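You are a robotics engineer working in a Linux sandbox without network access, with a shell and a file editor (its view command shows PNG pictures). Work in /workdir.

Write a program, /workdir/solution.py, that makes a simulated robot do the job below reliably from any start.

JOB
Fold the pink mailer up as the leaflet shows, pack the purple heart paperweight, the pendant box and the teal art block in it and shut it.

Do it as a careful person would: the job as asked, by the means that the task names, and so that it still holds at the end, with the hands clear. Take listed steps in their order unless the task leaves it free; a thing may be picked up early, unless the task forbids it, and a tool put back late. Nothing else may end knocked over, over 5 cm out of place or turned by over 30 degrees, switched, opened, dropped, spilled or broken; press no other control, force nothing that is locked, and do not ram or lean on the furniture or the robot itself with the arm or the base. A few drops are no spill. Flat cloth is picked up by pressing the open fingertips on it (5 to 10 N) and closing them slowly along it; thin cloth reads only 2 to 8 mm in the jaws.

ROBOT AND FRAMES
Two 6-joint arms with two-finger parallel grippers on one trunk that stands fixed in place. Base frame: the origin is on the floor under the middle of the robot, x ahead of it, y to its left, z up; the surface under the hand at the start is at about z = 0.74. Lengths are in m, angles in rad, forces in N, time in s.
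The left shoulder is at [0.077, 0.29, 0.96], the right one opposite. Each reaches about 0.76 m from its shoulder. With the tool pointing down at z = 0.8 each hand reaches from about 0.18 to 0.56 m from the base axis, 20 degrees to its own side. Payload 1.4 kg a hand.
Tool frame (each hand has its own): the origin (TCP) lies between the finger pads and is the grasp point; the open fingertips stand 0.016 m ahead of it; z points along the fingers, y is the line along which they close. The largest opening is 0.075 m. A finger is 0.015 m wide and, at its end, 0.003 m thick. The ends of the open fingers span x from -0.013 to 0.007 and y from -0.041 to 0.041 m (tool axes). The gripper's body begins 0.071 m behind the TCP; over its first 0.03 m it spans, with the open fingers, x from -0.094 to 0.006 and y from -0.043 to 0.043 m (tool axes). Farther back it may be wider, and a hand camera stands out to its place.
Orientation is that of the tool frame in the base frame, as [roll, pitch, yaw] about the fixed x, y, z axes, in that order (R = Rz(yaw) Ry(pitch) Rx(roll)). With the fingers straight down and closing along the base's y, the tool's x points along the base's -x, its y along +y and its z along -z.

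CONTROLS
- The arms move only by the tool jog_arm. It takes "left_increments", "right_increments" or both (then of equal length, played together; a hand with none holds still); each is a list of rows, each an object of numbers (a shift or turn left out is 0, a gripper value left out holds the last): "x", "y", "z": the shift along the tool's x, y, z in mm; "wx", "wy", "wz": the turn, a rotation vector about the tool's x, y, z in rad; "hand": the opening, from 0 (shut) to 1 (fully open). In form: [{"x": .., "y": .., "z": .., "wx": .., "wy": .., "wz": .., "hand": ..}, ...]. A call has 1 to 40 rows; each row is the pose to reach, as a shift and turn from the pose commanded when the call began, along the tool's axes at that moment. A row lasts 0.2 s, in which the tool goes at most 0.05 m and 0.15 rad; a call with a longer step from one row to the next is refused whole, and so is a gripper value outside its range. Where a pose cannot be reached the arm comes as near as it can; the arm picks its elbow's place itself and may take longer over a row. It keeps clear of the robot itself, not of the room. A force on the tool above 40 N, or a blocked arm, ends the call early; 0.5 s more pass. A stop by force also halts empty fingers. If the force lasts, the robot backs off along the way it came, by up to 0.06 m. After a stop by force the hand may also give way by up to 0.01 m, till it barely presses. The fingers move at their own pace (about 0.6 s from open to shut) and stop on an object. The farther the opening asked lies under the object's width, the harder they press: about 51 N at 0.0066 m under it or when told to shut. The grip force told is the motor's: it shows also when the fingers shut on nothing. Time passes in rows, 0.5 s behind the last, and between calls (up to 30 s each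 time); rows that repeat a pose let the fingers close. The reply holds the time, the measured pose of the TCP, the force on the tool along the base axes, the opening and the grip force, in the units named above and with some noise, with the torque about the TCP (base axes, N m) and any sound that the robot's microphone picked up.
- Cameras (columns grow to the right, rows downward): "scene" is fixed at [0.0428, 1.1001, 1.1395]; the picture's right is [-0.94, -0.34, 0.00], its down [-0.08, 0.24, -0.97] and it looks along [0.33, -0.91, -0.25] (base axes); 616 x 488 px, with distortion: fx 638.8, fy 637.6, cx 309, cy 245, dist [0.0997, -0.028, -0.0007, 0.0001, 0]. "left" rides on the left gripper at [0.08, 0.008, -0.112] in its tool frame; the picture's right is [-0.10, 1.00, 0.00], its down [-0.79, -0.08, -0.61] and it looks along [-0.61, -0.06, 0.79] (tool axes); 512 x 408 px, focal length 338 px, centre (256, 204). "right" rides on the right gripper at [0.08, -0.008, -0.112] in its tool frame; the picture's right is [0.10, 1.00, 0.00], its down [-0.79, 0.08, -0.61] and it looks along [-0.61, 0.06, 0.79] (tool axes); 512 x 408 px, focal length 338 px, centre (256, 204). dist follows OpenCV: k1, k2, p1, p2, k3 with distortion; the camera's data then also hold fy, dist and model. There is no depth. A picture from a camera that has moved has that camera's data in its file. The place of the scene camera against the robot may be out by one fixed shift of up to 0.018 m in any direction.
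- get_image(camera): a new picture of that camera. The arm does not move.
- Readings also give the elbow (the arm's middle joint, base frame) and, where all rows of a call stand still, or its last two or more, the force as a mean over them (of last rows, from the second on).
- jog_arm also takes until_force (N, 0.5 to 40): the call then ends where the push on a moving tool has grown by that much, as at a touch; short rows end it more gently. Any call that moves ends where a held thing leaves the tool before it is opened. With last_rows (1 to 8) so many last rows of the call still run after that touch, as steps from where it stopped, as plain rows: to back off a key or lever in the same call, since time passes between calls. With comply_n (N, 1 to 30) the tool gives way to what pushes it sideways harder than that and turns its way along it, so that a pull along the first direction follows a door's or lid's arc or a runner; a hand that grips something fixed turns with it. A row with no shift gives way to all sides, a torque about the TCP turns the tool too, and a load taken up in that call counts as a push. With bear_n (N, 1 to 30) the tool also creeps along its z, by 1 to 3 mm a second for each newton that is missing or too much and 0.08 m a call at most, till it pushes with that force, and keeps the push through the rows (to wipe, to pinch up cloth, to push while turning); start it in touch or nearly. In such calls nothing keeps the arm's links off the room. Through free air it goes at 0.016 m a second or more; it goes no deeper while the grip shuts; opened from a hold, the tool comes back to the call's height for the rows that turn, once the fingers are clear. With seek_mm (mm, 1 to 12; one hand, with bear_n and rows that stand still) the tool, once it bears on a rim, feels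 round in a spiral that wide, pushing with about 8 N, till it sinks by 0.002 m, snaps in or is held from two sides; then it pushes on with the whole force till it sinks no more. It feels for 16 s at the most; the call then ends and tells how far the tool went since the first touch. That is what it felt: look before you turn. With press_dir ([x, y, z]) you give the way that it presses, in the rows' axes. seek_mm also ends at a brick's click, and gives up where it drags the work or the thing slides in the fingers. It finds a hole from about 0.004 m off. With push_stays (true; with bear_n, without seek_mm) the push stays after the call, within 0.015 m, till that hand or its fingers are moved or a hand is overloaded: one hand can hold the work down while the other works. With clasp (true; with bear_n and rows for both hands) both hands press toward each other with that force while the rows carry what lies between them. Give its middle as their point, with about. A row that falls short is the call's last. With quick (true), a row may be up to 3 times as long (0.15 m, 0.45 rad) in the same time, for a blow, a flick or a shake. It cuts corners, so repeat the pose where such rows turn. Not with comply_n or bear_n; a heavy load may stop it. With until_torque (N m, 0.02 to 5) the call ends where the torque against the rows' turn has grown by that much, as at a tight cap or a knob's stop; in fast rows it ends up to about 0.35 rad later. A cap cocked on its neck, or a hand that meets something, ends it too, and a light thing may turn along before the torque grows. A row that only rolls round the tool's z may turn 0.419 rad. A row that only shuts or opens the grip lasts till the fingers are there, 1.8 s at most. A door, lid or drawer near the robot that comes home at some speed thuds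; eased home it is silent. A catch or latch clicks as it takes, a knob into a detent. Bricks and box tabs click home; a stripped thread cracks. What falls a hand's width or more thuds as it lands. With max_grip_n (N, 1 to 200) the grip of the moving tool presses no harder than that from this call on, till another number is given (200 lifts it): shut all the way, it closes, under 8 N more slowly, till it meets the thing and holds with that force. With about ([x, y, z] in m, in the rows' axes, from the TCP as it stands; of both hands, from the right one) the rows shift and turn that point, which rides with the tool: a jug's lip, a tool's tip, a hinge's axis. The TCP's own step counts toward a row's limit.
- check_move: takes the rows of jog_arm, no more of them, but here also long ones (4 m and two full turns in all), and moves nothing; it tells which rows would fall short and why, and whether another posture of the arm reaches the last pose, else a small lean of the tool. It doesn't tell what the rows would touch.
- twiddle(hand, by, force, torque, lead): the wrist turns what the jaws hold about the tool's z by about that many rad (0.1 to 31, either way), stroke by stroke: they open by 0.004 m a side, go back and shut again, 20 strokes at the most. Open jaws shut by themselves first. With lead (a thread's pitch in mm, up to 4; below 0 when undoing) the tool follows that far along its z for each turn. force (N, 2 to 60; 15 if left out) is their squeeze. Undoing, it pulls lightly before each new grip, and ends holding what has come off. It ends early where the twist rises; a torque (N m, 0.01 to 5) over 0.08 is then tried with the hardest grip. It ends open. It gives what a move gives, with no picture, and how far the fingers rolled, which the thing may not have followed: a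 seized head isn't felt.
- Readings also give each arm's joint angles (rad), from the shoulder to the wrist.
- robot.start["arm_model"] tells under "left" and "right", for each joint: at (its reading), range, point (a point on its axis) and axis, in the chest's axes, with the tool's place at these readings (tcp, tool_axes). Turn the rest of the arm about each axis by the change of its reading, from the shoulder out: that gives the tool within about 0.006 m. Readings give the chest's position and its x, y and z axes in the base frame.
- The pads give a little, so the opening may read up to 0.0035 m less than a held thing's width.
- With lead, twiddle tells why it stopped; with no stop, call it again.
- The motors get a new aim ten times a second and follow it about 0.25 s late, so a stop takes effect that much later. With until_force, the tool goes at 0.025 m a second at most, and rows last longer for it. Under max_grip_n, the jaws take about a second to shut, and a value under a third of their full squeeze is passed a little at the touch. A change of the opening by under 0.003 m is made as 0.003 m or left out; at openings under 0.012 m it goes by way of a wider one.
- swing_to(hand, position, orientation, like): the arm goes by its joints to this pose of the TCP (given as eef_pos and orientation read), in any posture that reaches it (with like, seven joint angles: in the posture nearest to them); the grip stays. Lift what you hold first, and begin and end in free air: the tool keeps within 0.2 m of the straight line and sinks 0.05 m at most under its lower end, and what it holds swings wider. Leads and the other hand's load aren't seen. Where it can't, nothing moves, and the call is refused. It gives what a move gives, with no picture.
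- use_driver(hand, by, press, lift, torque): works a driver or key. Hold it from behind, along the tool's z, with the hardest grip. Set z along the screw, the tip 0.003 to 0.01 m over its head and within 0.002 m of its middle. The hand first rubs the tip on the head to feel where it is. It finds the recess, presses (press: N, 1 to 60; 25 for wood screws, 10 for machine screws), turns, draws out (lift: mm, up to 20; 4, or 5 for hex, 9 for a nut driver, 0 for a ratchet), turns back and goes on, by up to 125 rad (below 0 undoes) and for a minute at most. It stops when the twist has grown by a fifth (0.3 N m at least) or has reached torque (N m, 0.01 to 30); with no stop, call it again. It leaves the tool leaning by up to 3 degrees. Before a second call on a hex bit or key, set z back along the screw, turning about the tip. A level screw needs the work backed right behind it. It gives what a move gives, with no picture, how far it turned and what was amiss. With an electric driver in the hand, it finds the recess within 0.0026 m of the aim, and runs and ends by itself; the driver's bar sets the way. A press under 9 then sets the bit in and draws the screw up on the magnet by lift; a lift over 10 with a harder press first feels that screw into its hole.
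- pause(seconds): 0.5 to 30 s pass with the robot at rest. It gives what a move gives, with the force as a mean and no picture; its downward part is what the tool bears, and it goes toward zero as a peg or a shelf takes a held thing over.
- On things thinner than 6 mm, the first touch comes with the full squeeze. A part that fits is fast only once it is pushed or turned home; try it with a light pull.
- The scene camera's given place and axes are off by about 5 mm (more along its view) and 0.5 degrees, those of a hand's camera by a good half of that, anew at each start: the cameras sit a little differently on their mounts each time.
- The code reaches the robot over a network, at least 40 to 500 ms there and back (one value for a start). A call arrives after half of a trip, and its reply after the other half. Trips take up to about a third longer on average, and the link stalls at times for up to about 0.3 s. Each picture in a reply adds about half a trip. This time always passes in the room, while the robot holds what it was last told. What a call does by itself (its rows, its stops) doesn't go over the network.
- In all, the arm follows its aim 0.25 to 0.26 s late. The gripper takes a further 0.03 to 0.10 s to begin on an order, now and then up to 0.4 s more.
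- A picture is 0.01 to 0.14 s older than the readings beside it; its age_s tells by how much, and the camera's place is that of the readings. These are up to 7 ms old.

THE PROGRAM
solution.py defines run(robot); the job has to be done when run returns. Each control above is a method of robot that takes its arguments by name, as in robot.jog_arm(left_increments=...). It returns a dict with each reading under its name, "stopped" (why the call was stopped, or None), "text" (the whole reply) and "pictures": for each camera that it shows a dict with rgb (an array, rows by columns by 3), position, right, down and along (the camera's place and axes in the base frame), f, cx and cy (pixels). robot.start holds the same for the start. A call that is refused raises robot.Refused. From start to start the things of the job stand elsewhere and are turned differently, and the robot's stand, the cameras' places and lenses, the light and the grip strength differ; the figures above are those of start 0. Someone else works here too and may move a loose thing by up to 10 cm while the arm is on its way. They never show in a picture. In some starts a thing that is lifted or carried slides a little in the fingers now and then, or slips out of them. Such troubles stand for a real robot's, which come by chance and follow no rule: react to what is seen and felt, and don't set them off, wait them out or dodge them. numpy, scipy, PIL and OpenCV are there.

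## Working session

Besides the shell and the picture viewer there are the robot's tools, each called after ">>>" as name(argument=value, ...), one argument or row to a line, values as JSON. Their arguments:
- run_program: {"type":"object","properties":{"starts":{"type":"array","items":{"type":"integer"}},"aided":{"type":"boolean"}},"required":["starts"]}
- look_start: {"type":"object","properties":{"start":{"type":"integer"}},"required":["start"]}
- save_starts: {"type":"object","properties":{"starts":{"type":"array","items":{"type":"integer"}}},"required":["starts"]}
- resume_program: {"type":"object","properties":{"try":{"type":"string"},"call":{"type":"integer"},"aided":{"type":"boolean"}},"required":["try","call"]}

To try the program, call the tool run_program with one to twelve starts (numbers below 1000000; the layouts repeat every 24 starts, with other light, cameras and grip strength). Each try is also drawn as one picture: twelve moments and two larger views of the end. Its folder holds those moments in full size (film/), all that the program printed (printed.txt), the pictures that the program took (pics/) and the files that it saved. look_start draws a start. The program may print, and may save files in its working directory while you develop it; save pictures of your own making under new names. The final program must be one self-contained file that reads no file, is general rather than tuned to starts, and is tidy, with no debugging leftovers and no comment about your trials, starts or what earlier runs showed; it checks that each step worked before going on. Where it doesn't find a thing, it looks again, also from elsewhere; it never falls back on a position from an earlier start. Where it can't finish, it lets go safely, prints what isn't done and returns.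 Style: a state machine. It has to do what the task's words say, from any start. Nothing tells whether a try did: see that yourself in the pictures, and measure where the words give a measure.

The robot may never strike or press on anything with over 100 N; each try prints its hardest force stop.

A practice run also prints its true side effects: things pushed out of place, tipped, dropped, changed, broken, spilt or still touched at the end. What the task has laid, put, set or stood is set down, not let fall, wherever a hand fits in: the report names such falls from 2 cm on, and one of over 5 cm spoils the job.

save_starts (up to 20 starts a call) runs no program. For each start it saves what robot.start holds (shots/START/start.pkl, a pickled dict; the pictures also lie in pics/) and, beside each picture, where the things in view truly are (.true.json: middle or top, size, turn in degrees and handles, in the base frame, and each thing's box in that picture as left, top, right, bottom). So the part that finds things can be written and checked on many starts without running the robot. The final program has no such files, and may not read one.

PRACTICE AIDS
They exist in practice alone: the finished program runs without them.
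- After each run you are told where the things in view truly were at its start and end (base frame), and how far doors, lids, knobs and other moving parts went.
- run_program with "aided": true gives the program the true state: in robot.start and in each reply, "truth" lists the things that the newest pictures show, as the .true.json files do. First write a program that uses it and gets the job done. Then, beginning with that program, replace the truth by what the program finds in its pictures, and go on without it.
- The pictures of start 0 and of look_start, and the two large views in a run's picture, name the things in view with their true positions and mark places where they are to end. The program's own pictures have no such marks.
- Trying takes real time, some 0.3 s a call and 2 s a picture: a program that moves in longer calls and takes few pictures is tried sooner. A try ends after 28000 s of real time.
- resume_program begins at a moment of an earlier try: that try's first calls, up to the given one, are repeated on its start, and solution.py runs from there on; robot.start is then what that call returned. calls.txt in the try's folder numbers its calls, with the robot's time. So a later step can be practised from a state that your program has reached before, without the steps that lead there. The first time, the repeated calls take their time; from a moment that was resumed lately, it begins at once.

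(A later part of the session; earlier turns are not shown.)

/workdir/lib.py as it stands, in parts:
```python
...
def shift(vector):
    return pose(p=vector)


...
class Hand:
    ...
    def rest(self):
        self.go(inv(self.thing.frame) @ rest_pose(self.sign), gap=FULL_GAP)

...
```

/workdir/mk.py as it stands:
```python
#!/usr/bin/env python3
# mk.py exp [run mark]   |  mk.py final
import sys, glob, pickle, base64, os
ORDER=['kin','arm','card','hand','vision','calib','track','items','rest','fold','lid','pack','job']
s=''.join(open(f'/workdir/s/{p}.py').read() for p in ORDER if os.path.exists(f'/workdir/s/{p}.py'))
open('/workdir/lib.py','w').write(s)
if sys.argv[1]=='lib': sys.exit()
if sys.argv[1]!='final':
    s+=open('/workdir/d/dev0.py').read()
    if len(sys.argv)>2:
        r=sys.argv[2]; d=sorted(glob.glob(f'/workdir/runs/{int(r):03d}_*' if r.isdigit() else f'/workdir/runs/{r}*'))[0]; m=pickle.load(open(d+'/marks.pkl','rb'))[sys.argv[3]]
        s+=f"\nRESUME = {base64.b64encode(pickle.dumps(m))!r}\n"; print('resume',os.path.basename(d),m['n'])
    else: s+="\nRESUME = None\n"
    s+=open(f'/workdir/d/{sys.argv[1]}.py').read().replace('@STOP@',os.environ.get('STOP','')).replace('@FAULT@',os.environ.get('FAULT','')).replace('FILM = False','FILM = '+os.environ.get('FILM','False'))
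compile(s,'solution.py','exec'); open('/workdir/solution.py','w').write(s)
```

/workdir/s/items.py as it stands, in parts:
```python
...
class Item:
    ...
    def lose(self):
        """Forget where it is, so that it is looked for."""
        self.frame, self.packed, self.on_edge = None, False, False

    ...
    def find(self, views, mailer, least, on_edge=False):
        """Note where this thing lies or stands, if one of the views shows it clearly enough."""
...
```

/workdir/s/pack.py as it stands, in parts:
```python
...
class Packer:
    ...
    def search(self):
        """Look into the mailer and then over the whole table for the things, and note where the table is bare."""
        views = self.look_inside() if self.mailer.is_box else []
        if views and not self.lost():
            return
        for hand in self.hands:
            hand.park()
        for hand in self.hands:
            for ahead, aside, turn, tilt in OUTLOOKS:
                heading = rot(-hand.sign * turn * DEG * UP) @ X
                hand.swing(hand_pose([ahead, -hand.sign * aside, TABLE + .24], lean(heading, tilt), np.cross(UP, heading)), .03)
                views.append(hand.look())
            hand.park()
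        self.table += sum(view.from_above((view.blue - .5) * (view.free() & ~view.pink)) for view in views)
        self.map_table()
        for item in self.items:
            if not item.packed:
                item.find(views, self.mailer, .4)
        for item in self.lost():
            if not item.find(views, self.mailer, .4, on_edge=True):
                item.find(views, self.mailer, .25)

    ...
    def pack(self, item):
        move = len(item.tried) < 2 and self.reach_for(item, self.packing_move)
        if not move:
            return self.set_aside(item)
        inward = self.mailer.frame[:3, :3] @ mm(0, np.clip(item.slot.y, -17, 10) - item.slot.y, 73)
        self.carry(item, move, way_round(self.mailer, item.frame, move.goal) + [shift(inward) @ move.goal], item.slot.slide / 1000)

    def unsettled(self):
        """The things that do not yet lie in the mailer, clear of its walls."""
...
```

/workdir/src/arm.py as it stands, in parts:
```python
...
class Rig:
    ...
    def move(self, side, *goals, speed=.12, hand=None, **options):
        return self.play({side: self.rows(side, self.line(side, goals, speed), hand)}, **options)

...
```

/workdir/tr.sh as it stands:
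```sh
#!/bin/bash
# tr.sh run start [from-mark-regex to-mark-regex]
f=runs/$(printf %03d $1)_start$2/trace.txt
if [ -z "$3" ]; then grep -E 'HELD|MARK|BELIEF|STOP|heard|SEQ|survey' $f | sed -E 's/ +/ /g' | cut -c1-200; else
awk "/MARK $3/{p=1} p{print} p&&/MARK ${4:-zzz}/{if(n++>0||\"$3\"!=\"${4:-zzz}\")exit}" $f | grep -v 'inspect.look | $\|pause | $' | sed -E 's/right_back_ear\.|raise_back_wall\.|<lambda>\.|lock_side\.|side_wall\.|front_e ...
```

```bash
cd /workdir && ./py - <<'E'
from tmp.ed import *
sub('job',"""            if not item.packed:
                item.find(views, self.mailer, .62)
""","""            if not item.packed and item.find(views, self.mailer, .62) and item.packed:
                item.lose()  # it takes a look from above to tell how it lies in the mailer
""")
E
W=200 ./tr.sh 90 233 tuck_lid1 tuck_lid2 | cut -c1-200;  W=200 ./tr.sh 90 233 front1 left_back_ear1 | cut -c1-200; W=200 ./tr.sh 90 233 pack_pendant1 pack_pendant2 | cut -c1-200; cat s/hand.py
```

```text
MARK tuck_lid1 516
 517 1119 borne_on | |r [ 84 -13 84] d[ 0 -1 0] g60.0/0 F1
 518 1121 borne_on | |r [ 85 -12 64] d[1 0 0] g60.0/0 F1
 519 1122 borne_on.bear | |r [ 84 -14 65] d[ 0 -2 1] g60.0/0 F13
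 520 1124 borne_on.bear | |r [ 83 -14 65] d[-1 -2 1] g60.0/0 F18
 521 1128 shut | |l [ 1 52 186] d[ 1 -3 3] g49.0/0 F1
 522 1136 shut | lid=61 tuck=122 |l [ 0 -23 85] d[0 6 6] g35.3/1 F5
 523 1138 borne_on purp=(413, 44, 751, 133.0, 0) pend=(447, -21, 751, 179.0, 0) teal=(401, -21, 751, -3.0, 0) | M=423,3,-93,t0 |r [136 -34 133] d[ 2 -2 -1] g60.0/0 F2
 524 1141 shut purp=(411, 47, 751, 132.0, 0) pend=(445, -19, 751, 178.0, 0) teal=(398, -19, 751, -4.0, 0) | lid=91 tuck=88 M=421,5,-94,t0 |l [ 0 -52 56] d[0 3 1] g68.4/0 F5
 525 1143 shut | |l [ 0 -51 55] d[0 4 0] g68.4/0 F7
 526 1145 shut | |l [-72 -62 106] d[ 0 0 -1] g68.2/0 F1
 527 1148 inspect.rest | |r [178 -69 215] d[0 1 0] g74.9/0 F2
 528 1151 inspect.rest | |l [-151 -92 214] d[ 0 -1 -1] g74.9/0 F2
 # BELIEF [424. 2. -94.] tuck=84 topR=81 innerR=100 wingR=98 topL=81 innerL=98 wingL=98 tip=0 [[405, 38, -178, 'P'], [452, -24, 88, 'P'], [402, -21, 4, 'P']] cpu 4
MARK press_lid_home1 530
 531 1163 press_lid | |l [ -2 -36 95] d[-2 0 3] g0.0/0 F2
 532 1165 press_lid | |l [ -3 -37 63] d[-3 -1 1] g0.0/0 F0
 533 1167 press_lid.bear | |l [ -3 -38 59] d[-3 -2 -3] g0.0/0 F8
 534 1168 press_lid.bear | |l [ -3 -38 58] d[-3 -2 -4] g0.0/0 F12
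 535 1170 press_lid | |l [ -1 -36 108] d[-1 0 -4] g0.0/0 F0
 536 1171 inspect.rest | |r [180 -69 214] d[ 0 1 -1] g74.9/0 F0
 537 1174 inspect.rest | |l [-147 -91 216] d[2 2 1] g74.6/0 F1
 # BELIEF [425. 2. -94.] tuck=83 topR=81 innerR=100 wingR=98 topL=81 innerL=98 wingL=98 tip=0 [[405, 38, -178, 'P'], [452, -24, 88, 'P'], [402, -21, 4, 'P']] cpu 3
MARK end 539
SEQ find_mailer find_things_to_pack move_heart move_pendant move_teal slide_mailer slide_mailer front left_back_ear back right_back_ear right_front_ear left_front_ear roll_right_side roll_left_side pa
MARK front1 171
 172 268 front_wall.hold_down | |r [13 27 7] d[1 1 1] g0.0/42 F1
 173 270 front_wall.hold_down.bear | |r [11 25 6] d[-1 -1 3] g0.0/42 F22
 174 271 front_wall.hold_down.bear | |r [11 23 4] d[-1 -3 1] g0.0/43 F20
 175 275 front_wall.pry | M=409,-7,-88,t0 |l [ -45 -114 7] d[3 2 1] g0.0/42 F1
 176 276 front_wall.pry | M=409,-6,-88,t0 |l [ -47 -115 2] d[1 1 2] g0.0/42 F13
 177 278 front_wall.pry | |l [ -49 -115 2] d[-1 -4 0] g0.0/42 F11
 178 280 front_wall.pry | F=16 M=412,-5,-90,t0 |l [ -54 -108 20] d[-6 1 0] g0.0/42 F10
 180 286 front_wall.pry | F=26 |l [ -54 -103 29] d[-6 1 -1] g0.0/42 F10
 181 291 front_wall.pry.pause | M=413,-5,-90,t0
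 182 294 front_wall.pry | F=10 |l [ -48 -123 28] d[ 0 0 -2] g0.0/43 F2
 183 295 front_wall.fold | M=412,-5,-90,t0 |l [ -46 -122 4] d[ 2 -1 3] g0.0/42 F1
 184 297 front_wall.fold | |l [ -47 -109 4] d[1 1 3] g0.0/42 F7
 185 303 front_wall.fold | F=142 feL=-14 feR=-14 M=413,-4,-91,t0 |l [-47 -12 34] d[1 4 5] g0.0/42 F13
 186 314 front_wall.fold.pause | F=144 feL=-21 feR=-21
 187 317 front_wall.fold | F=86 feL=-9 feR=-9 M=412,-4,-91,t0 |l [-48 -77 77] d[0 1 1] g0.0/43 F1
 188 319 front_wall.leave_floor | |r [121 -7 112] d[-1 2 -1] g0.0/43 F2
 189 323 inspect.rest | |r [162 -76 214] d[ 0 1 -1] g74.9/0 F1
 190 325 inspect.rest | |l [-168 -66 214] d[ 0 2 -1] g74.9/0 F2
 # BELIEF [417. -6. -91.] tip=0 [[602, 238, 175], [528, 199, 12], [409, -370, 77]] cpu 2
MARK left_back_ear1 192
MARK pack_pendant1 375
 376 814 reach_for.park.swing.swing | 
 377 815 reach_for.park.swing.swing | 
 378 817 pack.reach_for.swing.swing | 
 379 819 pack.reach_for | |l [-247 82 56] d[0 0 3] g74.9/0 F1
 380 0 pack.reach_for.look | 
 381 822 pack.carry._dpick.pick | |l [-194 95 7] d[ 2 -2 3] g74.9/0 F2
 382 0 carry._dpick.pick.look | 
 383 824 pack.carry._dpick.pick | |l [-194 95 5] d[ 2 -2 4] g74.9/0 F9
 384 826 pack.carry._dpick.pick | |l [-198 95 6] d[2 0 1] g74.9/0 F2
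 385 828 carry._dpick.pick.grip | |l [-200 96 7] d[0 0 1] g53.5/42 F0
 # HELD pend tilt 45 corr [-0.9 3.9 1.7]
 386 835 pack.carry pend=(420, -18, 821, 180.0, 1) | |l [22 9 79] d[-2 -2 -1] g53.5/43 F2
 387 837 pack.carry pend=(434, -21, 771, 179.0, 1) | |l [23 24 29] d[-1 -2 0] g53.5/42 F1
 388 839 pack.carry._dsd.set_down pend=(436, -22, 753, 179.0, 1) | |l [24 25 10] d[ 0 -1 1] g53.5/42 F1
 389 841 pack.carry._dsd.set_down purp=(409, 44, 751, 133.0, 0) pend=(444, -22, 751, 179.0, 0) | M=419,3,-93,t0 |l [24 34 9] d[0 1 4] g53.3/42 F4
 390 842 _dsd.set_down.release.grip purp=(409, 42, 751, 133.0, 0) | M=418,2,-92,t0 |l [25 34 10] d[1 1 5] g62.4/0 F1
 391 844 carry._dsd.set_down.release | |l [26 11 23] d[ 2 -1 -3] g62.4/0 F3
 392 846 carry._dsd.set_down.release | |l [ 28 -43 82] d[ 4 2 -1] g62.4/0 F2
 # HELD placed {'purp': [-40, -10, 11, 0], 'pend': [23, 27, 11, 0]}
 393 847 pack.carry.grip | |l [ 26 -45 81] d[ 2 0 -2] g74.9/0 F1
 394 0 pack.carry.look | 
 395 851 inspect.rest | 
 396 852 inspect.rest.renew.swing | 
 397 853 inspect.rest.renew.swing | |r [185 -70 215] d[0 0 0] g74.9/0 F1
 398 854 inspect.withdraw.free | |r [185 -70 214] d[ 0 0 -1] g74.9/0 F1
 399 855 inspect.withdraw.free | |l [ 26 -45 81] d[0 0 0] g74.9/0 F0
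 400 857 inspect.withdraw.free | |l [ 27 -94 129] d[ 1 0 -1] g74.9/0 F1
 401 858 inspect.withdraw.rise | |r [186 -70 218] d[ 0 0 -2] g74.9/0 F0
 402 860 withdraw.park.swing.swing | 
 403 862 inspect.withdraw.rise | |l [ 27 -93 219] d[ 1 1 -3] g74.9/0 F1
 404 864 withdraw.park.swing.swing | 
 405 865 inspect.swing.swing | 
 406 867 inspect.swing.swing | 
 407 868 inspect.rest | |l [-151 -88 215] d[-1 0 0] g74.9/0 F1
 # BELIEF [423. -1. -92.] topR=81 innerR=100 topL=81 innerL=98 tip=0 [[405, 38, -178, 'P'], [452, -24, 88, 'P'], [409, -370, 77]] cpu 1
MARK pack_teal1 409
 410 872 reach_for.park.swing.swing | 
 411 873 reach_for.park.swing.swing | 
 412 874 pack.reach_for.swing.swing | 
 413 876 pack.reach_for teal=(408, -364, 748, -12.0, 0) | |r [366 -21 69] d[ 1 0 -1] g74.9/0 F1
 414 0 pack.reach_for.look teal=(465, -315, 748, -16.0, 0) | 
 415 878 pack.reach_for.rise teal=(475, -307, 748, -17.0, 0) | |r [367 -20 137] d[ 1 0 -3] g74.9/0 F1
 416 880 reach_for.park.swing.swing | 
 417 881 pack.reach_for.swing.swing | 
 418 883 pack.reach_for | |r [342 51 73] d[ 2 -1 4] g74.9/0 F1
 419 0 pack.reach_for.look | 
 420 885 pack.reach_for.rise | |r [340 52 136] d[ 0 -1 -3] g74.9/0 F1
 421 887 reach_for.park.swing.swing | 
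 422 888 pack.reach_for.swing.swing | 
 423 890 pack.reach_for | |r [301 47 71] d[-1 1 2] g74.9/0 F1
 424 0 pack.reach_for.look | 
 425 893 pack.carry._dpick.pick | |r [308 69 6] d[-1 -1 2] g74.9/0 F1
 426 0 carry._dpick.pick.look | 
 427 895 pack.carry._dpick.pick | |r [308 68 1] d[ 0 -2 0] g74.6/0 F10
 428 897 pack.carry._dpick.pick | |r [309 69 4] d[ 1 -1 0] g74.9/0 F0
 429 899 carry._dpick.pick.grip | |r [310 69 4] d[ 1 -1 0] g43.9/42 F0
 # HELD teal tilt 20 corr [ 0.3 -0.1 -0.3]
 430 905 pack.carry teal=(398, -22, 822, -2.0, 0) | |r [ 26 -17 79] d[-1 -1 -1] g43.9/43 F2
 431 907 pack.carry teal=(396, -24, 772, -2.0, 0) | |r [ 26 -19 29] d[-1 1 0] g43.9/43 F1
 432 909 pack.carry._dsd.set_down teal=(395, -24, 753, -2.0, 0) | |r [ 27 -21 10] d[0 0 1] g43.9/43 F2
 433 911 pack.carry._dsd.set_down teal=(397, -23, 751, -2.0, 0) | |r [ 27 -17 8] d[ 0 -1 3] g43.9/42 F4
 434 913 _dsd.set_down.release.grip | |r [ 26 -17 8] d[-1 -1 3] g52.1/0 F0
 435 914 carry._dsd.set_down.release | |r [ 27 -27 31] d[ 0 -1 -2] g52.1/0 F3
 436 916 carry._dsd.set_down.release | |r [ 26 -55 106] d[-1 -1 -2] g52.1/0 F1
 # HELD placed {'purp': [-40, -10, 11, 0], 'pend': [23, 27, 11, 0], 'teal': [26, -20, 11, 0]}
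 437 918 pack.carry.grip | |r [ 27 -54 106] d[ 0 0 -2] g74.9/0 F1
 438 0 pack.carry.look | 
 439 921 inspect.rest | |r [176 -74 213] d[ 0 1 -2] g74.9/0 F1
 440 924 inspect.rest | |l [-154 -90 212] d[ 0 -3 -3] g74.9/0 F2
 # BELIEF [423. -0. -93.] topR=81 innerR=100 topL=81 innerL=98 tip=0 [[405, 38, -178, 'P'], [452, -24, 88, 'P'], None] cpu 1
MARK find_things_to_pack2 442
 443 927 search.swing.swing | 
 444 0 search.look | 
 445 930 search.rest | |l [-155 -89 214] d[-1 -2 -1] g74.9/0 F0
 446 932 search.swing.swing | 
 447 0 search.look | 
 448 934 search.rest | |r [176 -70 213] d[-1 3 -2] g74.9/0 F1
 449 936 inspect.rest | |r [176 -70 213] d[ 0 3 -2] g74.9/0 F0
 450 937 inspect.rest | |l [-155 -90 214] d[-1 -2 -1] g74.9/0 F1
 # BELIEF [424. -0. -93.] topR=81 innerR=100 topL=81 innerL=98 tip=0 [[405, 38, -178, 'P'], [452, -24, 88, 'P'], [402, -21, 4, 'P']] cpu 1
MARK right_wing1 452
 453 943 borne_on | |l [-74 -16 83] d[ 2 -1 1] g40.1/0 F1
 454 944 borne_on | |l [-75 -16 63] d[ 1 -1 0] g40.1/1 F4
 455 946 borne_on.bear | tL=95 iL=85 |l [-73 -16 61] d[ 3 -1 -1] g39.8/0 F17
 456 948 borne_on.bear | M=419,2,-92,t0 |l [-73 -16 62] d[ 3 -1 0] g39.8/0 F18
 457 951 wing | |r [166 12 162] d[2 1 2] g37.0/0 F2
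 458 952 wing.pinch | |r [153 49 153] d[ 1 -2 1] g37.0/0 F2
 459 954 wing.pinch | M=418,2,-92,t0 |r [102 53 119] d[-1 1 2] g37.0/0 F1
 460 957 wing.pinch.grip | |r [102 52 119] d[-1 1 1] g2.4/29 F1
 461 964 wing | wR=60 M=418,2,-93,t0 |r [ 90 31 119] d[0 2 2] g2.4/29 F1
 462 965 wing.let_go.grip | wR=53 |r [ 90 31 119] d[0 2 1] g22.3/0 F1
 463 966 wing.let_go | |r [105 3 141] d[-1 2 0] g22.3/0 F2
 464 970 wing | |r [118 41 104] d[ 3 0 -1] g36.2/0 F1
 465 972 wing | lid=-2 wR=136 |r [ 50 36 103] d[ 2 -5 -2] g36.2/0 F2
 466 974 wing | wR=155 |r [ 48 44 104] d[ 0 -3 -1] g19.2/2 F1
 467 978 wing.pause | lid=1 wR=172
 468 980 wing | wR=142 |r [ 48 39 103] d[ 0 -2 -2] g36.2/0 F2
 469 982 wing | wR=98 |r [130 42 106] d[0 1 1] g36.2/0 F2
 470 984 wing | |r [150 1 104] d[ 0 1 -1] g36.2/0 F2
 471 986 borne_on | M=418,3,-93,t0 |l [-127 -34 130] d[-1 1 -2] g40.1/0 F1
 472 989 inspect.rest | |r [174 -73 215] d[-2 1 0] g74.9/0 F2
 473 992 inspect.rest | |l [-151 -89 213] d[ 2 0 -2] g74.9/0 F1
 # BELIEF [423. 1. -93.] topR=81 innerR=100 wingR=97 topL=81 innerL=98 tip=0 [[405, 38, -178, 'P'], [452, -24, 88, 'P'], [402, -21, 4, 'P']] cpu 4
MARK left_wing1 475
 476 1003 borne_on | |r [ 76 -15 83] d[0 0 1] g38.9/0 F3
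 477 1004 borne_on | |r [ 77 -15 62] d[1 0 0] g38.9/0 F3
 478 1006 borne_on.bear | tR=95 iR=84 M=419,2,-93,t0 |r [ 75 -16 61] d[-1 -1 -1] g38.9/0 F13
 479 1008 borne_on.bear | |r [ 75 -18 60] d[-1 -3 -2] g38.9/0 F22
 480 1011 wing | |l [-165 9 160] d[-1 0 -1] g37.0/0 F2
 481 1012 wing.pinch | |l [-154 49 152] d[-2 0 0] g37.0/0 F3
 482 1014 wing.pinch | |l [-103 50 119] d[0 0 2] g37.0/0 F0
 483 1017 wing.pinch.grip | wL=2 |l [-104 50 117] d[-1 -1 0] g2.4/29 F0
 484 1023 wing | wL=60 |l [-90 28 117] d[ 0 0 -1] g2.4/29 F4
 485 1025 wing.let_go.grip | wL=52 |l [-90 30 118] d[0 1 0] g22.3/0 F1
 486 1026 wing.let_go | |l [-106 3 141] d[0 3 1] g22.3/0 F2
 487 1030 wing | |l [-117 43 105] d[-2 2 0] g36.2/0 F3
 488 1033 wing | wL=134 lid=-2 |l [-50 38 101] d[-2 -3 -4] g36.5/0 F1
 489 1035 wing | wL=156 lid=0 |l [-49 45 104] d[-1 -2 -1] g16.6/1 F3
 490 1039 wing.pause | wL=172 M=418,2,-93,t0
 491 1040 wing | wL=140 |l [-49 40 101] d[-1 -1 -3] g36.0/0 F2
 492 1043 wing | wL=98 |l [-131 41 105] d[-1 0 0] g36.0/0 F3
 493 1044 wing | |l [-151 0 103] d[-1 0 -2] g36.0/0 F2
 494 1046 borne_on | |r [128 -35 128] d[ 2 0 -5] g38.9/0 F2
 495 1050 inspect.rest | |r [178 -72 215] d[0 0 0] g74.9/0 F2
 496 1053 inspect.rest | |l [-152 -90 215] d[ 0 -1 0] g74.9/0 F2
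 # BELIEF [423. -0. -93.] topR=81 innerR=100 wingR=97 topL=81 innerL=98 wingL=100 tip=0 [[405, 38, -178, 'P'], [452, -24, 88, 'P'], [402, -21, 4, 'P']] cpu 4
MARK tuck_flap1 498
 499 1063 borne_on | |r [ 76 -16 84] d[ 0 -1 1] g38.9/0 F2
 500 1065 borne_on | |r [ 76 -15 61] d[ 0 0 -1] g38.9/0 F1
 501 1067 borne_on.bear | |r [ 74 -16 61] d[-2 -1 -1] g38.9/0 F16
 502 1068 borne_on.bear | |r [ 74 -16 61] d[-2 -1 -1] g38.9/0 F20
 503 1073 crease_tuck.pinch | |l [-62 49 221] d[-1 1 -1] g38.9/0 F3
 504 1075 crease_tuck.pinch | |l [-25 49 189] d[ 0 -1 1] g38.9/0 F2
 505 1078 crease_tuck.pinch.grip | tuck=3 |l [-25 50 188] d[0 0 0] g2.4/29 F0
 506 1083 crease_tuck | B=85 lid=-26 tuck=110 M=419,2,-93,t0 |l [-22 80 150] d[ 3 -3 7] g2.4/30 F5
 507 1094 crease_tuck.pause purp=(411, 42, 751, 132.0, 0) | tL=94 M=419,2,-94,t0
 508 1096 crease_tuck | B=91 lid=4 tuck=69 M=419,2,-93,t0 |l [-24 14 166] d[ 1 -3 0] g2.4/29 F3
 509 1097 crease_tuck.let_go.grip | lid=-3 tuck=67 |l [-25 14 167] d[ 0 -3 0] g24.2/0 F1
 510 1099 crease_tuck.let_go | tuck=65 |l [-64 -18 172] d[-3 0 -4] g24.2/0 F1
 511 1103 crease_tuck.rest | |l [-152 -90 215] d[0 0 0] g74.9/0 F2
 512 1106 borne_on | |r [124 -32 129] d[-2 3 -3] g38.9/0 F1
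 513 1109 inspect.rest | |r [176 -68 214] d[ 0 3 -1] g74.9/0 F2
 514 1110 inspect.rest | |l [-152 -89 215] d[1 1 0] g74.9/0 F1
 # BELIEF [423. 0. -94.] tuck=66 topR=81 innerR=100 wingR=98 topL=81 innerL=98 wingL=101 tip=0 [[405, 38, -178, 'P'], [452, -24, 88, 'P'], [402, -21, 4, 'P']] cpu 3
MARK tuck_lid1 516
 517 1119 borne_on | |r [ 84 -13 84] d[ 0 -1 0] g60.0/0 F1
 518 1121 borne_on | |r [ 85 -12 64] d[1 0 0] g60.0/0 F1
 519 1122 borne_on.bear | |r [ 84 -14 65] d[ 0 -2 1] g60.0/0 F13
 520 1124 borne_on.bear | |r [ 83 -14 65] d[-1 -2 1] g60.0/0 F18
 521 1128 shut | |l [ 1 52 186] d[ 1 -3 3] g49.0/0 F1
 522 1136 shut | lid=61 tuck=122 |l [ 0 -23 85] d[0 6 6] g35.3/1 F5
 523 1138 borne_on purp=(413, 44, 751, 133.0, 0) pend=(447, -21, 751, 179.0, 0) teal=(401, -21, 751, -3.0, 0) | M=423,3,-93,t0 |r [136 -34 133] d[ 2 -2 -1] g60.0/0 F2
 524 1141 shut purp=(411, 47, 751, 132.0, 0) pend=(445, -19, 751, 178.0, 0) teal=(398, -19, 751, -4.0, 0) | lid=91 tuck=88 M=421,5,-94,t0 |l [ 0 -52 56] d[0 3 1] g68.4/0 F5
 525 1143 shut | |l [ 0 -51 55] d[0 4 0] g68.4/0 F7
 526 1145 shut | |l [-72 -62 106] d[ 0 0 -1] g68.2/0 F1
 527 1148 inspect.rest | |r [178 -69 215] d[0 1 0] g74.9/0 F2
 528 1151 inspect.rest | |l [-151 -92 214] d[ 0 -1 -1] g74.9/0 F2
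 # BELIEF [424. 2. -94.] tuck=84 topR=81 innerR=100 wingR=98 topL=81 innerL=98 wingL=98 tip=0 [[405, 38, -178, 'P'], [452, -24, 88, 'P'], [402, -21, 4, 'P']] cpu 4
MARK press_lid_home1 530
 531 1163 press_lid | |l [ -2 -36 95] d[-2 0 3] g0.0/0 F2
 532 1165 press_lid | |l [ -3 -37 63] d[-3 -1 1] g0.0/0 F0
 533 1167 press_lid.bear | |l [ -3 -38 59] d[-3 -2 -3] g0.0/0 F8
 534 1168 press_lid.bear | |l [ -3 -38 58] d[-3 -2 -4] g0.0/0 F12
 535 1170 press_lid | |l [ -1 -36 108] d[-1 0 -4] g0.0/0 F0
 536 1171 inspect.rest | |r [180 -69 214] d[ 0 1 -1] g74.9/0 F0
 537 1174 inspect.rest | |l [-147 -91 216] d[2 2 1] g74.6/0 F1
 # BELIEF [425. 2. -94.] tuck=83 topR=81 innerR=100 wingR=98 topL=81 innerL=98 wingL=98 tip=0 [[405, 38, -178, 'P'], [452, -24, 88, 'P'], [402, -21, 4, 'P']] cpu 3
MARK end 539
SEQ find_mailer find_things_to_pack move_heart move_pendant move_teal slide_mailer slide_mailer front left_back_ear back right_back_ear right_front_ear left_front_ear roll_right_side roll_left_side pa


UP = np.array([0, 0, 1.])
X, Y = np.eye(3)[:2]
TIP = np.array([.003, 0, .016])
FULL_GAP = .075


def mm(*values):
    return np.array(values, float) / 1000


def shift(vector):
    return pose(p=vector)


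def hand_pose(point, pointing, closing, on=TIP):
    """Tool pose whose fingers point and close as given, with the tool's point `on` at `point`."""
    z = unit(pointing)
    y = unit(np.asarray(closing, float) - z * (z @ closing))
    R = np.array([np.cross(y, z), y, z]).T
    return pose(R, np.asarray(point) - R @ on)


def drawn_back(T, distance):
    return T @ shift([0, 0, -distance])


def lean(towards, degrees):
    """The direction that leans from straight down towards a level direction."""
    return np.cos(degrees * DEG) * -UP + np.sin(degrees * DEG) * unit([*towards[:2], 0])


def sweep(first, last, step):
    return np.linspace(first, last, int(abs(last - first) / step) + 2)


def park_pose(sign):
    return pose(DOWN, [.26, -sign * .36, .98])


def rest_pose(sign):
    """Where a hand waits and looks at the work place."""
    heading = unit([-sign, .8, 0])
    return on_table(*WORK_PLACE) @ hand_pose(mm(sign * 165, -70, 215), lean(heading, 10), np.cross(UP, heading))


class Room:
    frame = np.eye(4)


ROOM = Room()


class Hand:
    """One hand, moved about in the frame of a thing. Its sign is that of the mailer's x on its side."""

    def __init__(self, rig, side, thing):
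        self.rig, self.side, self.arm, self.thing = rig, side, rig[side], thing
        self.sign, self.tag = (1, 'R') if side == 'right' else (-1, 'L')

    @property
    def goal(self):
        """The pose to which the hand was last sent."""
        return inv(self.thing.frame) @ self.arm.goal

    def where(self, on=TIP):
        return apply(inv(self.thing.frame) @ self.arm.loaded(), on)

    def rows(self, poses, gaps=None, pushes=(0, 0, 0)):
        """Rows through these poses; the joints are led on by as much as they give under the pushes."""
        frame, q, rows = self.thing.frame, self.arm.aim_q, []
        hands = np.broadcast_to(self.arm.hand if gaps is None else np.divide(gaps, FULL_GAP), len(poses))
        for T, hand, push in zip(poses, hands, np.broadcast_to(pushes, (len(poses), 3))):
            q, short = self.arm.solve(frame @ T, q)
            if short > .004:
                raise Failure(f'the {self.side} hand cannot reach {np.round((frame @ T)[:3, 3], 3)}')
            rows.append((q + self.arm.give(q, frame[:3, :3] @ push), float(hand), frame @ T))
        return rows

    def follow(self, poses, gaps=None, pushes=(0, 0, 0), **options):
        self.rig.play({self.side: self.rows(poses, gaps, pushes)}, **options)

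    def line(self, *goals, speed=.16):
        """Poses, one for each row, along straight lines through the goals."""
        poses = [self.goal]
        for B in goals:
            A = poses[-1]
            seconds = max(np.linalg.norm(B[:3, 3] - A[:3, 3]) / speed, np.linalg.norm(rotvec(A[:3, :3].T @ B[:3, :3])) / .6)
            count = max(1, int(np.ceil(seconds / .2)))
            poses += [blend(A, B, (k + 1) / count) for k in range(count)]
        return poses

    def go(self, *goals, gap=None, speed=.16):
        self.follow(self.line(*goals, speed=speed), gap)

    def swing(self, T, slack=.004):
        """Go through free air to this pose, or to within `slack` of it."""
        q, short = self.arm.solve(self.thing.frame @ T, self.arm.chain.at)
        if short > slack:
            raise Failure(f'the {self.side} hand cannot reach {np.round((self.thing.frame @ T)[:3, 3], 3)}')
        if np.abs(q - self.arm.aim_q).max() > .005:
            self.rig.swing(self.side, np.clip(q, *(self.arm.chain.range + [.02, -.02]).T))

    def rise(self, by):
        """Go straight up, or as nearly so as the arm can."""
        T = shift(by * UP) @ self.goal
        try:
            self.go(T)
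        except Failure:
            self.swing(T, .05)

    def park(self):
        self.swing(inv(self.thing.frame) @ park_pose(self.sign))

    def rest(self):
        self.go(inv(self.thing.frame) @ rest_pose(self.sign), gap=FULL_GAP)

    def look(self):
        return View(self.rig.robot.get_image(camera=self.side)['pictures'][self.side], self.arm)

    def grip(self, gap, force=200):
        self.rig.play({self.side: [(self.arm.aim_q, gap / FULL_GAP, self.arm.goal)] * 2}, max_grip_n=force)

    def bear(self, T, force, aside=(0, 0, 0)):
        """Bear on what the fingertips touch at T with this force, then push aside as well."""
        push = .7 * force
        self.follow([T] * 4, pushes=np.outer([.2, .6, 1, 1], -push * UP))
        push += np.clip(.7 * (force - self.arm.force[2]), -.4 * force, .4 * force)
        self.follow([T] * 3, pushes=np.outer([.4, .8, 1], aside) - push * UP)

    def pinch(self, T, gap=.035, force=45, approach=.06):
        """Take hold of card at T."""
        self.go(drawn_back(T, approach), gap=gap)
        self.go(T, speed=.09)
        self.grip(0, force)
        if not .0012 < self.arm.gap < .013:
            raise Failure(f'the {self.side} hand did not get hold of the card')

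    def let_go(self, gap=.03, back=.06):
        self.grip(gap)
        self.go(drawn_back(self.goal, back))

    def free(self):
        """Stop pushing, wherever the hand is, let go and draw back."""
        here = inv(self.thing.frame) @ self.arm.loaded()
        self.follow([here] * 2)
        if .001 < self.arm.gap < .02:
            self.grip(self.arm.gap + .02)
        if self.where()[2] < .17:
            self.go(drawn_back(here, .07))
```

```bash
cd /workdir && sed -n '/^class Failure/,$p' s/arm.py | sed -n '/^class Rig/,$p'; sed -n '/def stand_up/,/def handle/p;/def pry/,/def fold/p' s/fold.py | head -80;  W=170 ./tr.sh 90 23 front1 front2 | cut -c1-170 | head -24
```

```text
class Rig:
    """Both arms, moved in true poses."""

    def __init__(self, robot):
        self.robot = robot
        self.arms = {side: Arm(robot.start, side) for side in SIDES}
        self.clicks, self.at_work = 0, ()

    def __getitem__(self, side):
        return self.arms[side]

    def take(self, reply):
        """Note what a reply tells. A call that ends early resets both commanded poses."""
        trouble = reply['stopped'] or next((line for line in reply['text'].splitlines() if 'out of reach' in line), None)
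        self.clicks += any('heard' in line and 'click' in line for line in reply['text'].splitlines())
        for arm in self.arms.values():
            arm.read(reply)
            if trouble:
                arm.aim, arm.aim_q, arm.goal = arm.chain.fk(arm.q), arm.q, arm.tool()
        return trouble

    def pause(self, seconds):
        self.take(self.robot.pause(seconds=seconds))

    def swing(self, side, q):
        """Move through free air to these joints; this also renews the commanded pose."""
        arm = self[side]
        T = arm.chain.fk(q)
        try:
            reply = self.robot.swing_to(hand=side, position=T[:3, 3].tolist(), like=np.insert(q, 2, 0).tolist(),
                                        orientation=Rot.from_matrix(T[:3, :3]).as_euler('xyz').tolist())
        except self.robot.Refused as refusal:
            raise Failure(str(refusal))
        arm.aim, arm.aim_q, arm.goal = T, np.array(q), arm.tool(q)
        trouble = self.take(reply)
        if trouble:
            raise Failure(trouble)

    def renew(self):
        """After a stop the commanded poses are known only roughly: command the present ones."""
        for side, arm in self.arms.items():
            with suppress(Failure):
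                self.swing(side, arm.q)

    def shortened(self, rows):
        """The same rows, equal in number for both arms, with the long ones cut up."""
        result, last = {side: [] for side in rows}, {side: self[side].aim_q for side in rows}
        for k in range(max(len(steps) for steps in rows.values())):
            goals = {side: steps[min(k, len(steps) - 1)] for side, steps in rows.items()}
            parts = 1
            for side, (q, _, _) in goals.items():
                fk = self[side].chain.fk
                step = inv(fk(last[side])) @ fk(last[side] + (q - last[side]) / 10)
                parts = max(parts, 1 + int(10 * max(np.linalg.norm(step[:3, 3]) / .04, np.linalg.norm(rotvec(step[:3, :3])) / .125)))
            for side, (q, hand, goal) in goals.items():
                result[side] += [(last[side] + (q - last[side]) * (n + 1) / parts, hand, goal) for n in range(parts)]
                last[side] = q
        return result

    def play(self, rows, **options):
        """Play rows of (joints, opening, true pose) for one or both arms."""
        rows, self.at_work = self.shortened(rows), tuple(rows)
        for first in range(0, len(next(iter(rows.values()))), 40):
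            call = {}
            for side, steps in rows.items():
                back = inv(self[side].aim)
                call[side + '_increments'] = []
                for q, hand, _ in steps[first:first + 40]:
                    step = back @ self[side].chain.fk(q)
                    values = np.r_[step[:3, 3] * 1000, rotvec(step[:3, :3]), hand]
                    call[side + '_increments'].append(dict(zip(('x', 'y', 'z', 'wx', 'wy', 'wz', 'hand'), values.tolist())))
            try:
                reply = self.robot.jog_arm(**call, **options)
            except self.robot.Refused as refusal:
                raise Failure(str(refusal))
            for side, steps in rows.items():
                arm = self[side]
                arm.aim_q, arm.hand, arm.goal = steps[first:first + 40][-1]
                arm.aim = arm.chain.fk(arm.aim_q)
            trouble = self.take(reply)
            if trouble:
                self.renew()
                raise Slipped(trouble) if 'left the tool' in trouble else Failure(trouble)
    def pry(self, preload, top=28):
        """Lift the flat flap a little way by friction, so that it keeps a bend; tell whether the finger kept its edge."""
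        def at(angle, outside=0., height=0.):
            return self.pose(self.edge(angle) - outside * self.inward + height * UP, -np.tan((2 + .62 * angle) * DEG), .3)

        hand = self.hand
        hand.go(at(0, .005, .03), at(0, .005, .006), gap=0)
        hand.follow([at(0, .005, z) for z in (.003, 0, 0)], pushes=np.outer([0, 0, -6], UP))
        height = hand.where(self.on)[2]
        hand.follow([at(0, d, height) for d in (.005, .002, 0, 0, 0)], pushes=np.outer([0, .3, .6, 1, 1], preload * self.inward) - 5 * UP)
        for angles in np.split(np.linspace(0, top, 9)[1:], [5]):
            hand.follow([at(a, 0, height) for a in angles], pushes=[preload * self.along(a) + 1.5 * UP for a in angles])
            kept = (hand.where(self.on) - self.edge(angles[-1])) @ self.inward < .013
            if not kept:
                break
            hand.rig.pause(4)
        hand.go(hand.goal, at(0, .012, .03))
        return kept

    def fold(self, first, top, preload, force):
    def stand_up(self, name, flap, preload, top, force):
        first = self.mailer.angles[name]
        if first > 9 or any(flap.pry(preload) for _ in range(3)):
            flap.fold(max(first, 12), top, .7 * preload, force)
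        self.leave_floor()

    def front_wall(self):
        self.hold_down(12, 26, -5 * Y, .4)
        self.stand_up('front', Flap(self.left, mm(-48, -51.5, 0), Y, .0585, Y, X), 9, 145, 5.5)

    def handle(self):
MARK front1 142
 143 203 front_wall.hold_down | |r [13 27 7] d[1 1 1] g0.0/36 F1
 144 205 front_wall.hold_down.bear | |r [10 25 6] d[-2 -1 3] g0.0/35 F21
 145 206 front_wall.hold_down.bear | M=408,-19,-91,t0 |r [11 22 5] d[-1 -4 2] g0.0/36 F21
 146 210 front_wall.pry | |l [ -48 -116 7] d[0 0 1] g0.0/38 F1
 147 211 front_wall.pry | |l [ -54 -121 -3] d[-6 -4 -3] g0.0/39 F1
 148 213 front_wall.pry | |l [ -56 -119 -5] d[-8 -7 -2] g0.0/38 F11
 149 214 front_wall.pry | M=410,-17,-91,t0 STOP stopped in row 4 (right hand): the force on the tool passed its limit at 40 N (the readings are from after the stop); the 
 150 215 pry.renew.swing | 
 151 216 pry.renew.swing | |l [ -54 -112 4] d[0 1 1] g0.0/39 F2
 152 217 withdraw.free | |l [ -54 -112 4] d[0 0 0] g0.0/39 F1
 153 219 withdraw.free | |l [ -74 -104 69] d[-2 1 -2] g0.0/39 F1
 154 220 withdraw.free | |r [10 23 7] d[0 0 0] g0.0/0 F1
 155 222 withdraw.free | |r [54 40 56] d[-1 -1 -1] g0.0/0 F1
 156 224 withdraw.park.swing.swing | 
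 157 226 withdraw.rise | |l [ -73 -104 219] d[ 0 1 -2] g0.0/39 F1
 158 227 withdraw.park.swing.swing | 
 159 230 inspect.rest | |r [162 -72 215] d[ 2 -2 0] g74.9/0 F2
 160 234 inspect.rest | |l [-171 -71 216] d[-1 0 1] g74.9/0 F1
 # BELIEF [414. -11. -91.] tip=0 [[540, 200, -10], [619, 215, -34], [438, -362, 156]] cpu 2
MARK front2 162
```

```bash
cd /workdir && ./py - <<'E'
from tmp.ed import *
sub('pack',"""[shift(inward) @ move.goal], item.slot.slide / 1000)
""","""[shift(inward) @ move.goal], item.slot.slide / 1000)
        move.hand.rest()
""")
E
./py mk.py j1
```

```text
(no output)
```

>>> run_program(
  starts=[346,348,350,351,336,337,338,339,341,343],
  aided=true,
)

```text
start 346: the program ran to its end; ended at 1024 s after 509 calls; force stops 0; side effects: none; picture: runs/091_start346/film.png
truly, at the start (base frame, m): pink mailer middle [0.396, 0.032, 0.741], turned -100.0 degrees; purple heart paperweight middle [0.354, 0.285, 0.748], turned -174.0 degrees; pink mailer inside top [0.4, 0.031, 0.743], turned -100.0 degrees; pendant box middle [0.57, 0.257, 0.748], turned 92.0 degrees; teal art block middle [0.346, -0.35, 0.748], turned -103.0 degrees; pink mailer right front ear middle [0.3, -0.06, 0.741], turned to -0.0 degrees (shut 90.0, open 0.0); pink mailer right outer wall middle [0.376, -0.084, 0.741], turned to -0.0 degrees (shut 90.0, open 0.0); pink mailer front wall middle [0.317, 0.046, 0.741], turned to 0.0 degrees (shut 90.0, open 0.0); pink mailer right wall top middle [0.371, -0.116, 0.741], turned to -0.0 degrees (shut 90.0, open 0.0); pink mailer left front ear middle [0.337, 0.151, 0.741], turned to -0.0 degrees (shut 90.0, open 0.0); pink mailer right inner wall middle [0.365, -0.147, 0.741], turned to -0.0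 degrees (shut 90.0, open 0.0); pink mailer left outer wall middle [0.416, 0.148, 0.741], turned to -0.0 degrees (shut 90.0, open 0.0); pink mailer left wall top middle [0.422, 0.18, 0.741], turned to -0.0 degrees (shut 90.0, open 0.0); pink mailer left inner wall middle [0.427, 0.211, 0.741], turned to -0.0 degrees (shut 90.0, open 0.0); pink mailer right back ear middle [0.456, -0.087, 0.741], turned to 0.0 degrees (shut 90.0, open 0.0); pink mailer back wall middle [0.476, 0.018, 0.741], turned to -0.0 degrees (shut 90.0, open 0.0)
truly, at the end (base frame, m): pink mailer left wall top middle [0.416, 0.097, 0.799], turned to 93.8 degrees (shut 90.0, open 0.0); pink mailer right wall top middle [0.407, -0.073, 0.799], turned to 93.8 degrees (shut 90.0, open 0.0); pink mailer left lid wing middle [0.416, 0.087, 0.776], turned to 95.7 degrees (shut 90.0, open 0.0); pink mailer left outer wall middle [0.416, 0.101, 0.771], turned to 89.5 degrees (shut 90.0, open 0.0); pink mailer left inner wall middle [0.415, 0.094, 0.771], turned to 85.5 degrees (shut 90.0, open 0.0); pink mailer right outer wall middle [0.406, -0.076, 0.771], turned to 89.5 degrees (shut 90.0, open 0.0); pink mailer right lid wing middle [0.408, -0.063, 0.776], turned to 95.8 degrees (shut 90.0, open 0.0); pink mailer right inner wall middle [0.407, -0.069, 0.771], turned to 85.5 degrees (shut 90.0, open 0.0); pink mailer lid middle [0.411, 0.012, 0.797], turned to 91.4 degrees (shut 90.0, open 0.0); pink mailer front wall middle [0.359, 0.015, 0.77], turned to 89.2 degrees (shut 90.0, open 0.0); pink mailer tuck flap middle [0.362, 0.015, 0.769], turned to 88.1 degrees (shut 90.0, open 0.0); pink mailer back wall middle [0.462, 0.01, 0.771], turned to 91.2 degrees (shut 90.0, open 0.0)
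truly, parts that move: pink mailer right front ear turns from 90 (shut) to 0 (open) degrees: -0 at the start, -21.1 to 157.8 on the way, 89.4 at the end; pink mailer right outer wall turns from 90 (shut) to 0 (open) degrees: -0 at the start, -0 to 90.4 on the way, 89.5 at the end; pink mailer front wall turns from 90 (shut) to 0 (open) degrees: 0 at the start, 0 to 143.9 on the way, 89.2 at the end; pink mailer right wall top turns from 90 (shut) to 0 (open) degrees: -0 at the start, -0 to 95.1 on the way, 93.8 at the end; pink mailer left front ear turns from 90 (shut) to 0 (open) degrees: -0 at the start, -21.1 to 157.6 on the way, 89.4 at the end; pink mailer right inner wall turns from 90 (shut) to 0 (open) degrees: -0 at the start, -0 to 111 on the way, 85.5 at the end; pink mailer left outer wall turns from 90 (shut) to 0 (open) degrees: -0 at the start, -0.1 to 90.3 on the way, 89.5 at the end; pink mailer left wall top turns from 90 (shut) to 0 (open) degrees: -0 at the start, -0 to 95.1 on the way, 93.8 at the end
The mailer is folded, packed and shut.

start 348: the program ran to its end; ended at 1308 s after 602 calls; force stops 0; side effects: none; picture: runs/091_start348/film.png
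truly, at the start (base frame, m): pink mailer middle [0.408, -0.047, 0.741], turned -93.0 degrees; purple heart paperweight middle [0.336, 0.128, 0.748], turned -157.0 degrees; pink mailer inside top [0.412, -0.048, 0.743], turned -93.0 degrees; pendant box middle [0.608, 0.159, 0.748], turned -143.0 degrees; teal art block middle [0.394, -0.347, 0.748], turned -40.0 degrees; pink mailer left front ear middle [0.336, 0.064, 0.741], turned to -0.0 degrees (shut 90.0, open 0.0); pink mailer right front ear middle [0.323, -0.15, 0.741], turned to -0.0 degrees (shut 90.0, open 0.0); pink mailer right wall top middle [0.4, -0.197, 0.741], turned to -0.0 degrees (shut 90.0, open 0.0); pink mailer right inner wall middle [0.398, -0.228, 0.741], turned to -0.0 degrees (shut 90.0, open 0.0); pink mailer right outer wall middle [0.402, -0.165, 0.741], turned to -0.0 degrees (shut 90.0, open 0.0); pink mailer left outer wall middle [0.415, 0.07, 0.741], turned to -0.0 degrees (shut 90.0, open 0.0); pink mailer left wall top middle [0.417, 0.102, 0.741], turned to -0.0 degrees (shut 90.0, open 0.0); pink mailer left inner wall middle [0.419, 0.134, 0.741], turned to -0.0 degrees (shut 90.0, open 0.0); pink mailer front wall middle [0.328, -0.043, 0.741], turned to 0.0 degrees (shut 90.0, open 0.0); pink mailer right back ear middle [0.481, -0.159, 0.741], turned to 0.0 degrees (shut 90.0, open 0.0); pink mailer left back ear middle [0.493, 0.055, 0.741], turned to 0.0 degrees (shut 90.0, open 0.0)
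truly, at the end (base frame, m): pink mailer middle [0.428, -0.014, 0.741], turned -97.0 degrees; pink mailer right wall top middle [0.418, -0.099, 0.799], turned to 94.8 degrees (shut 90.0, open 0.0); pink mailer left wall top middle [0.437, 0.07, 0.799], turned to 92.6 degrees (shut 90.0, open 0.0); pink mailer right outer wall middle [0.418, -0.102, 0.771], turned to 89.5 degrees (shut 90.0, open 0.0); pink mailer right lid wing middle [0.42, -0.088, 0.776], turned to 98.6 degrees (shut 90.0, open 0.0); pink mailer right inner wall middle [0.418, -0.095, 0.771], turned to 84.5 degrees (shut 90.0, open 0.0); pink mailer left outer wall middle [0.438, 0.074, 0.771], turned to 89.5 degrees (shut 90.0, open 0.0); pink mailer left lid wing middle [0.437, 0.06, 0.776], turned to 97.0 degrees (shut 90.0, open 0.0); pink mailer left inner wall middle [0.437, 0.067, 0.771], turned to 86.6 degrees (shut 90.0, open 0.0); pink mailer lid middle [0.428, -0.014, 0.797], turned to 91.5 degrees (shut 90.0, open 0.0); pink mailer front wall middle [0.376, -0.008, 0.77], turned to 89.3 degrees (shut 90.0, open 0.0); pink mailer tuck flap middle [0.379, -0.009, 0.769], turned to 88.1 degrees (shut 90.0, open 0.0); pink mailer back wall middle [0.478, -0.02, 0.771], turned to 91.2 degrees (shut 90.0, open 0.0); red paste cup middle [0.576, 0.44, 0.768], turned -90.0 degrees
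truly, parts that move: pink mailer left front ear turns from 90 (shut) to 0 (open) degrees: -0 at the start, -26.2 to 157.9 on the way, 89.4 at the end; pink mailer right front ear turns from 90 (shut) to 0 (open) degrees: -0 at the start, -26.2 to 158.4 on the way, 89.4 at the end; pink mailer right wall top turns from 90 (shut) to 0 (open) degrees: -0 at the start, -0 to 95.1 on the way, 94.8 at the end; pink mailer right inner wall turns from 90 (shut) to 0 (open) degrees: -0 at the start, -0 to 111.6 on the way, 84.5 at the end; pink mailer right outer wall turns from 90 (shut) to 0 (open) degrees: -0 at the start, -0.2 to 90.3 on the way, 89.5 at the end; pink mailer left outer wall turns from 90 (shut) to 0 (open) degrees: -0 at the start, -0.1 to 90.4 on the way, 89.5 at the end; pink mailer left wall top turns from 90 (shut) to 0 (open) degrees: -0 at the start, -0.5 to 95 on the way, 92.6 at the end; pink mailer left inner wall turns from 90 (shut) to 0 (open) degrees: -0 at the start, -0 to 111.4 on the way, 86.6 at the end
Trying to move the pendant box out of the way: the left hand cannot reach [0.611 0.17  0.786]
STOP 136 set_aside.carry._dsd.set_down stopped in row 6 (right hand): the force on the tool changed by as much as was asked; the 
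STOP 139 set_aside.carry._dsd.set_down stopped in row 4 (right hand): the force on the tool changed by as much as was asked; the 
STOP 373 lock_side.side_wall.seat stopped in row 4 (left hand): the force on the tool changed by as much as was asked; the c
The mailer is folded, packed and shut.

start 350: the program ran to its end; ended at 1133 s after 551 calls; force stops 0; side effects: none; picture: runs/091_start350/film.png
truly, at the start (base frame, m): pink mailer middle [0.467, 0.013, 0.741], turned 123.0 degrees; purple heart paperweight middle [0.429, 0.232, 0.748], turned -171.0 degrees; pink mailer inside top [0.463, 0.011, 0.743], turned 123.0 degrees; pendant box middle [0.684, 0.107, 0.748], turned 132.0 degrees; teal art block middle [0.471, -0.484, 0.748], turned 168.0 degrees; pink mailer tuck flap middle [0.269, -0.113, 0.741], turned to -0.0 degrees (shut 90.0, open 0.0); pink mailer lid middle [0.332, -0.073, 0.741], turned to -0.0 degrees (shut 90.0, open 0.0); pink mailer left lid wing middle [0.385, -0.156, 0.741], turned to 0.0 degrees (shut 90.0, open 0.0); gold paste cup middle [0.41, 0.39, 0.768], turned -40.0 degrees; small riser cup middle [0.41, 0.475, 0.76], turned -90.0 degrees; pink mailer back wall middle [0.399, -0.03, 0.741], turned to -0.0 degrees (shut 90.0, open 0.0); pink mailer right lid wing middle [0.279, 0.009, 0.741], turned to 0.0 degrees (shut 90.0, open 0.0); pink mailer left back ear middle [0.458, -0.12, 0.741], turned to 0.0 degrees (shut 90.0, open 0.0); pink mailer right back ear middle [0.342, 0.061, 0.741], turned to 0.0 degrees (shut 90.0, open 0.0); silver paste cup middle [0.493, 0.475, 0.768], turned 10.0 degrees; small riser cup middle [0.493, 0.39, 0.76], turned -20.0 degrees
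truly, at the end (base frame, m): pink mailer left wall top middle [0.421, 0.094, 0.799], turned to 94.0 degrees (shut 90.0, open 0.0); pink mailer right wall top middle [0.411, -0.076, 0.799], turned to 94.8 degrees (shut 90.0, open 0.0); pink mailer left lid wing middle [0.421, 0.083, 0.776], turned to 96.6 degrees (shut 90.0, open 0.0); pink mailer left outer wall middle [0.421, 0.097, 0.771], turned to 89.5 degrees (shut 90.0, open 0.0); pink mailer left inner wall middle [0.421, 0.09, 0.771], turned to 85.2 degrees (shut 90.0, open 0.0); pink mailer right outer wall middle [0.41, -0.08, 0.771], turned to 89.5 degrees (shut 90.0, open 0.0); pink mailer right lid wing middle [0.412, -0.066, 0.776], turned to 96.8 degrees (shut 90.0, open 0.0); pink mailer right inner wall middle [0.411, -0.073, 0.771], turned to 84.4 degrees (shut 90.0, open 0.0); pink mailer lid middle [0.416, 0.009, 0.797], turned to 91.4 degrees (shut 90.0, open 0.0); pink mailer front wall middle [0.364, 0.012, 0.77], turned to 89.2 degrees (shut 90.0, open 0.0); pink mailer tuck flap middle [0.367, 0.012, 0.769], turned to 88.1 degrees (shut 90.0, open 0.0); pink mailer back wall middle [0.467, 0.006, 0.771], turned to 91.2 degrees (shut 90.0, open 0.0); gold paste cup middle [0.41, 0.39, 0.768], turned -40.0 degrees; small riser cup middle [0.493, 0.39, 0.76], turned -20.0 degrees; red paste cup middle [0.576, 0.39, 0.768], turned -90.0 degrees; small riser cup middle [0.41, 0.475, 0.76], turned -90.0 degrees
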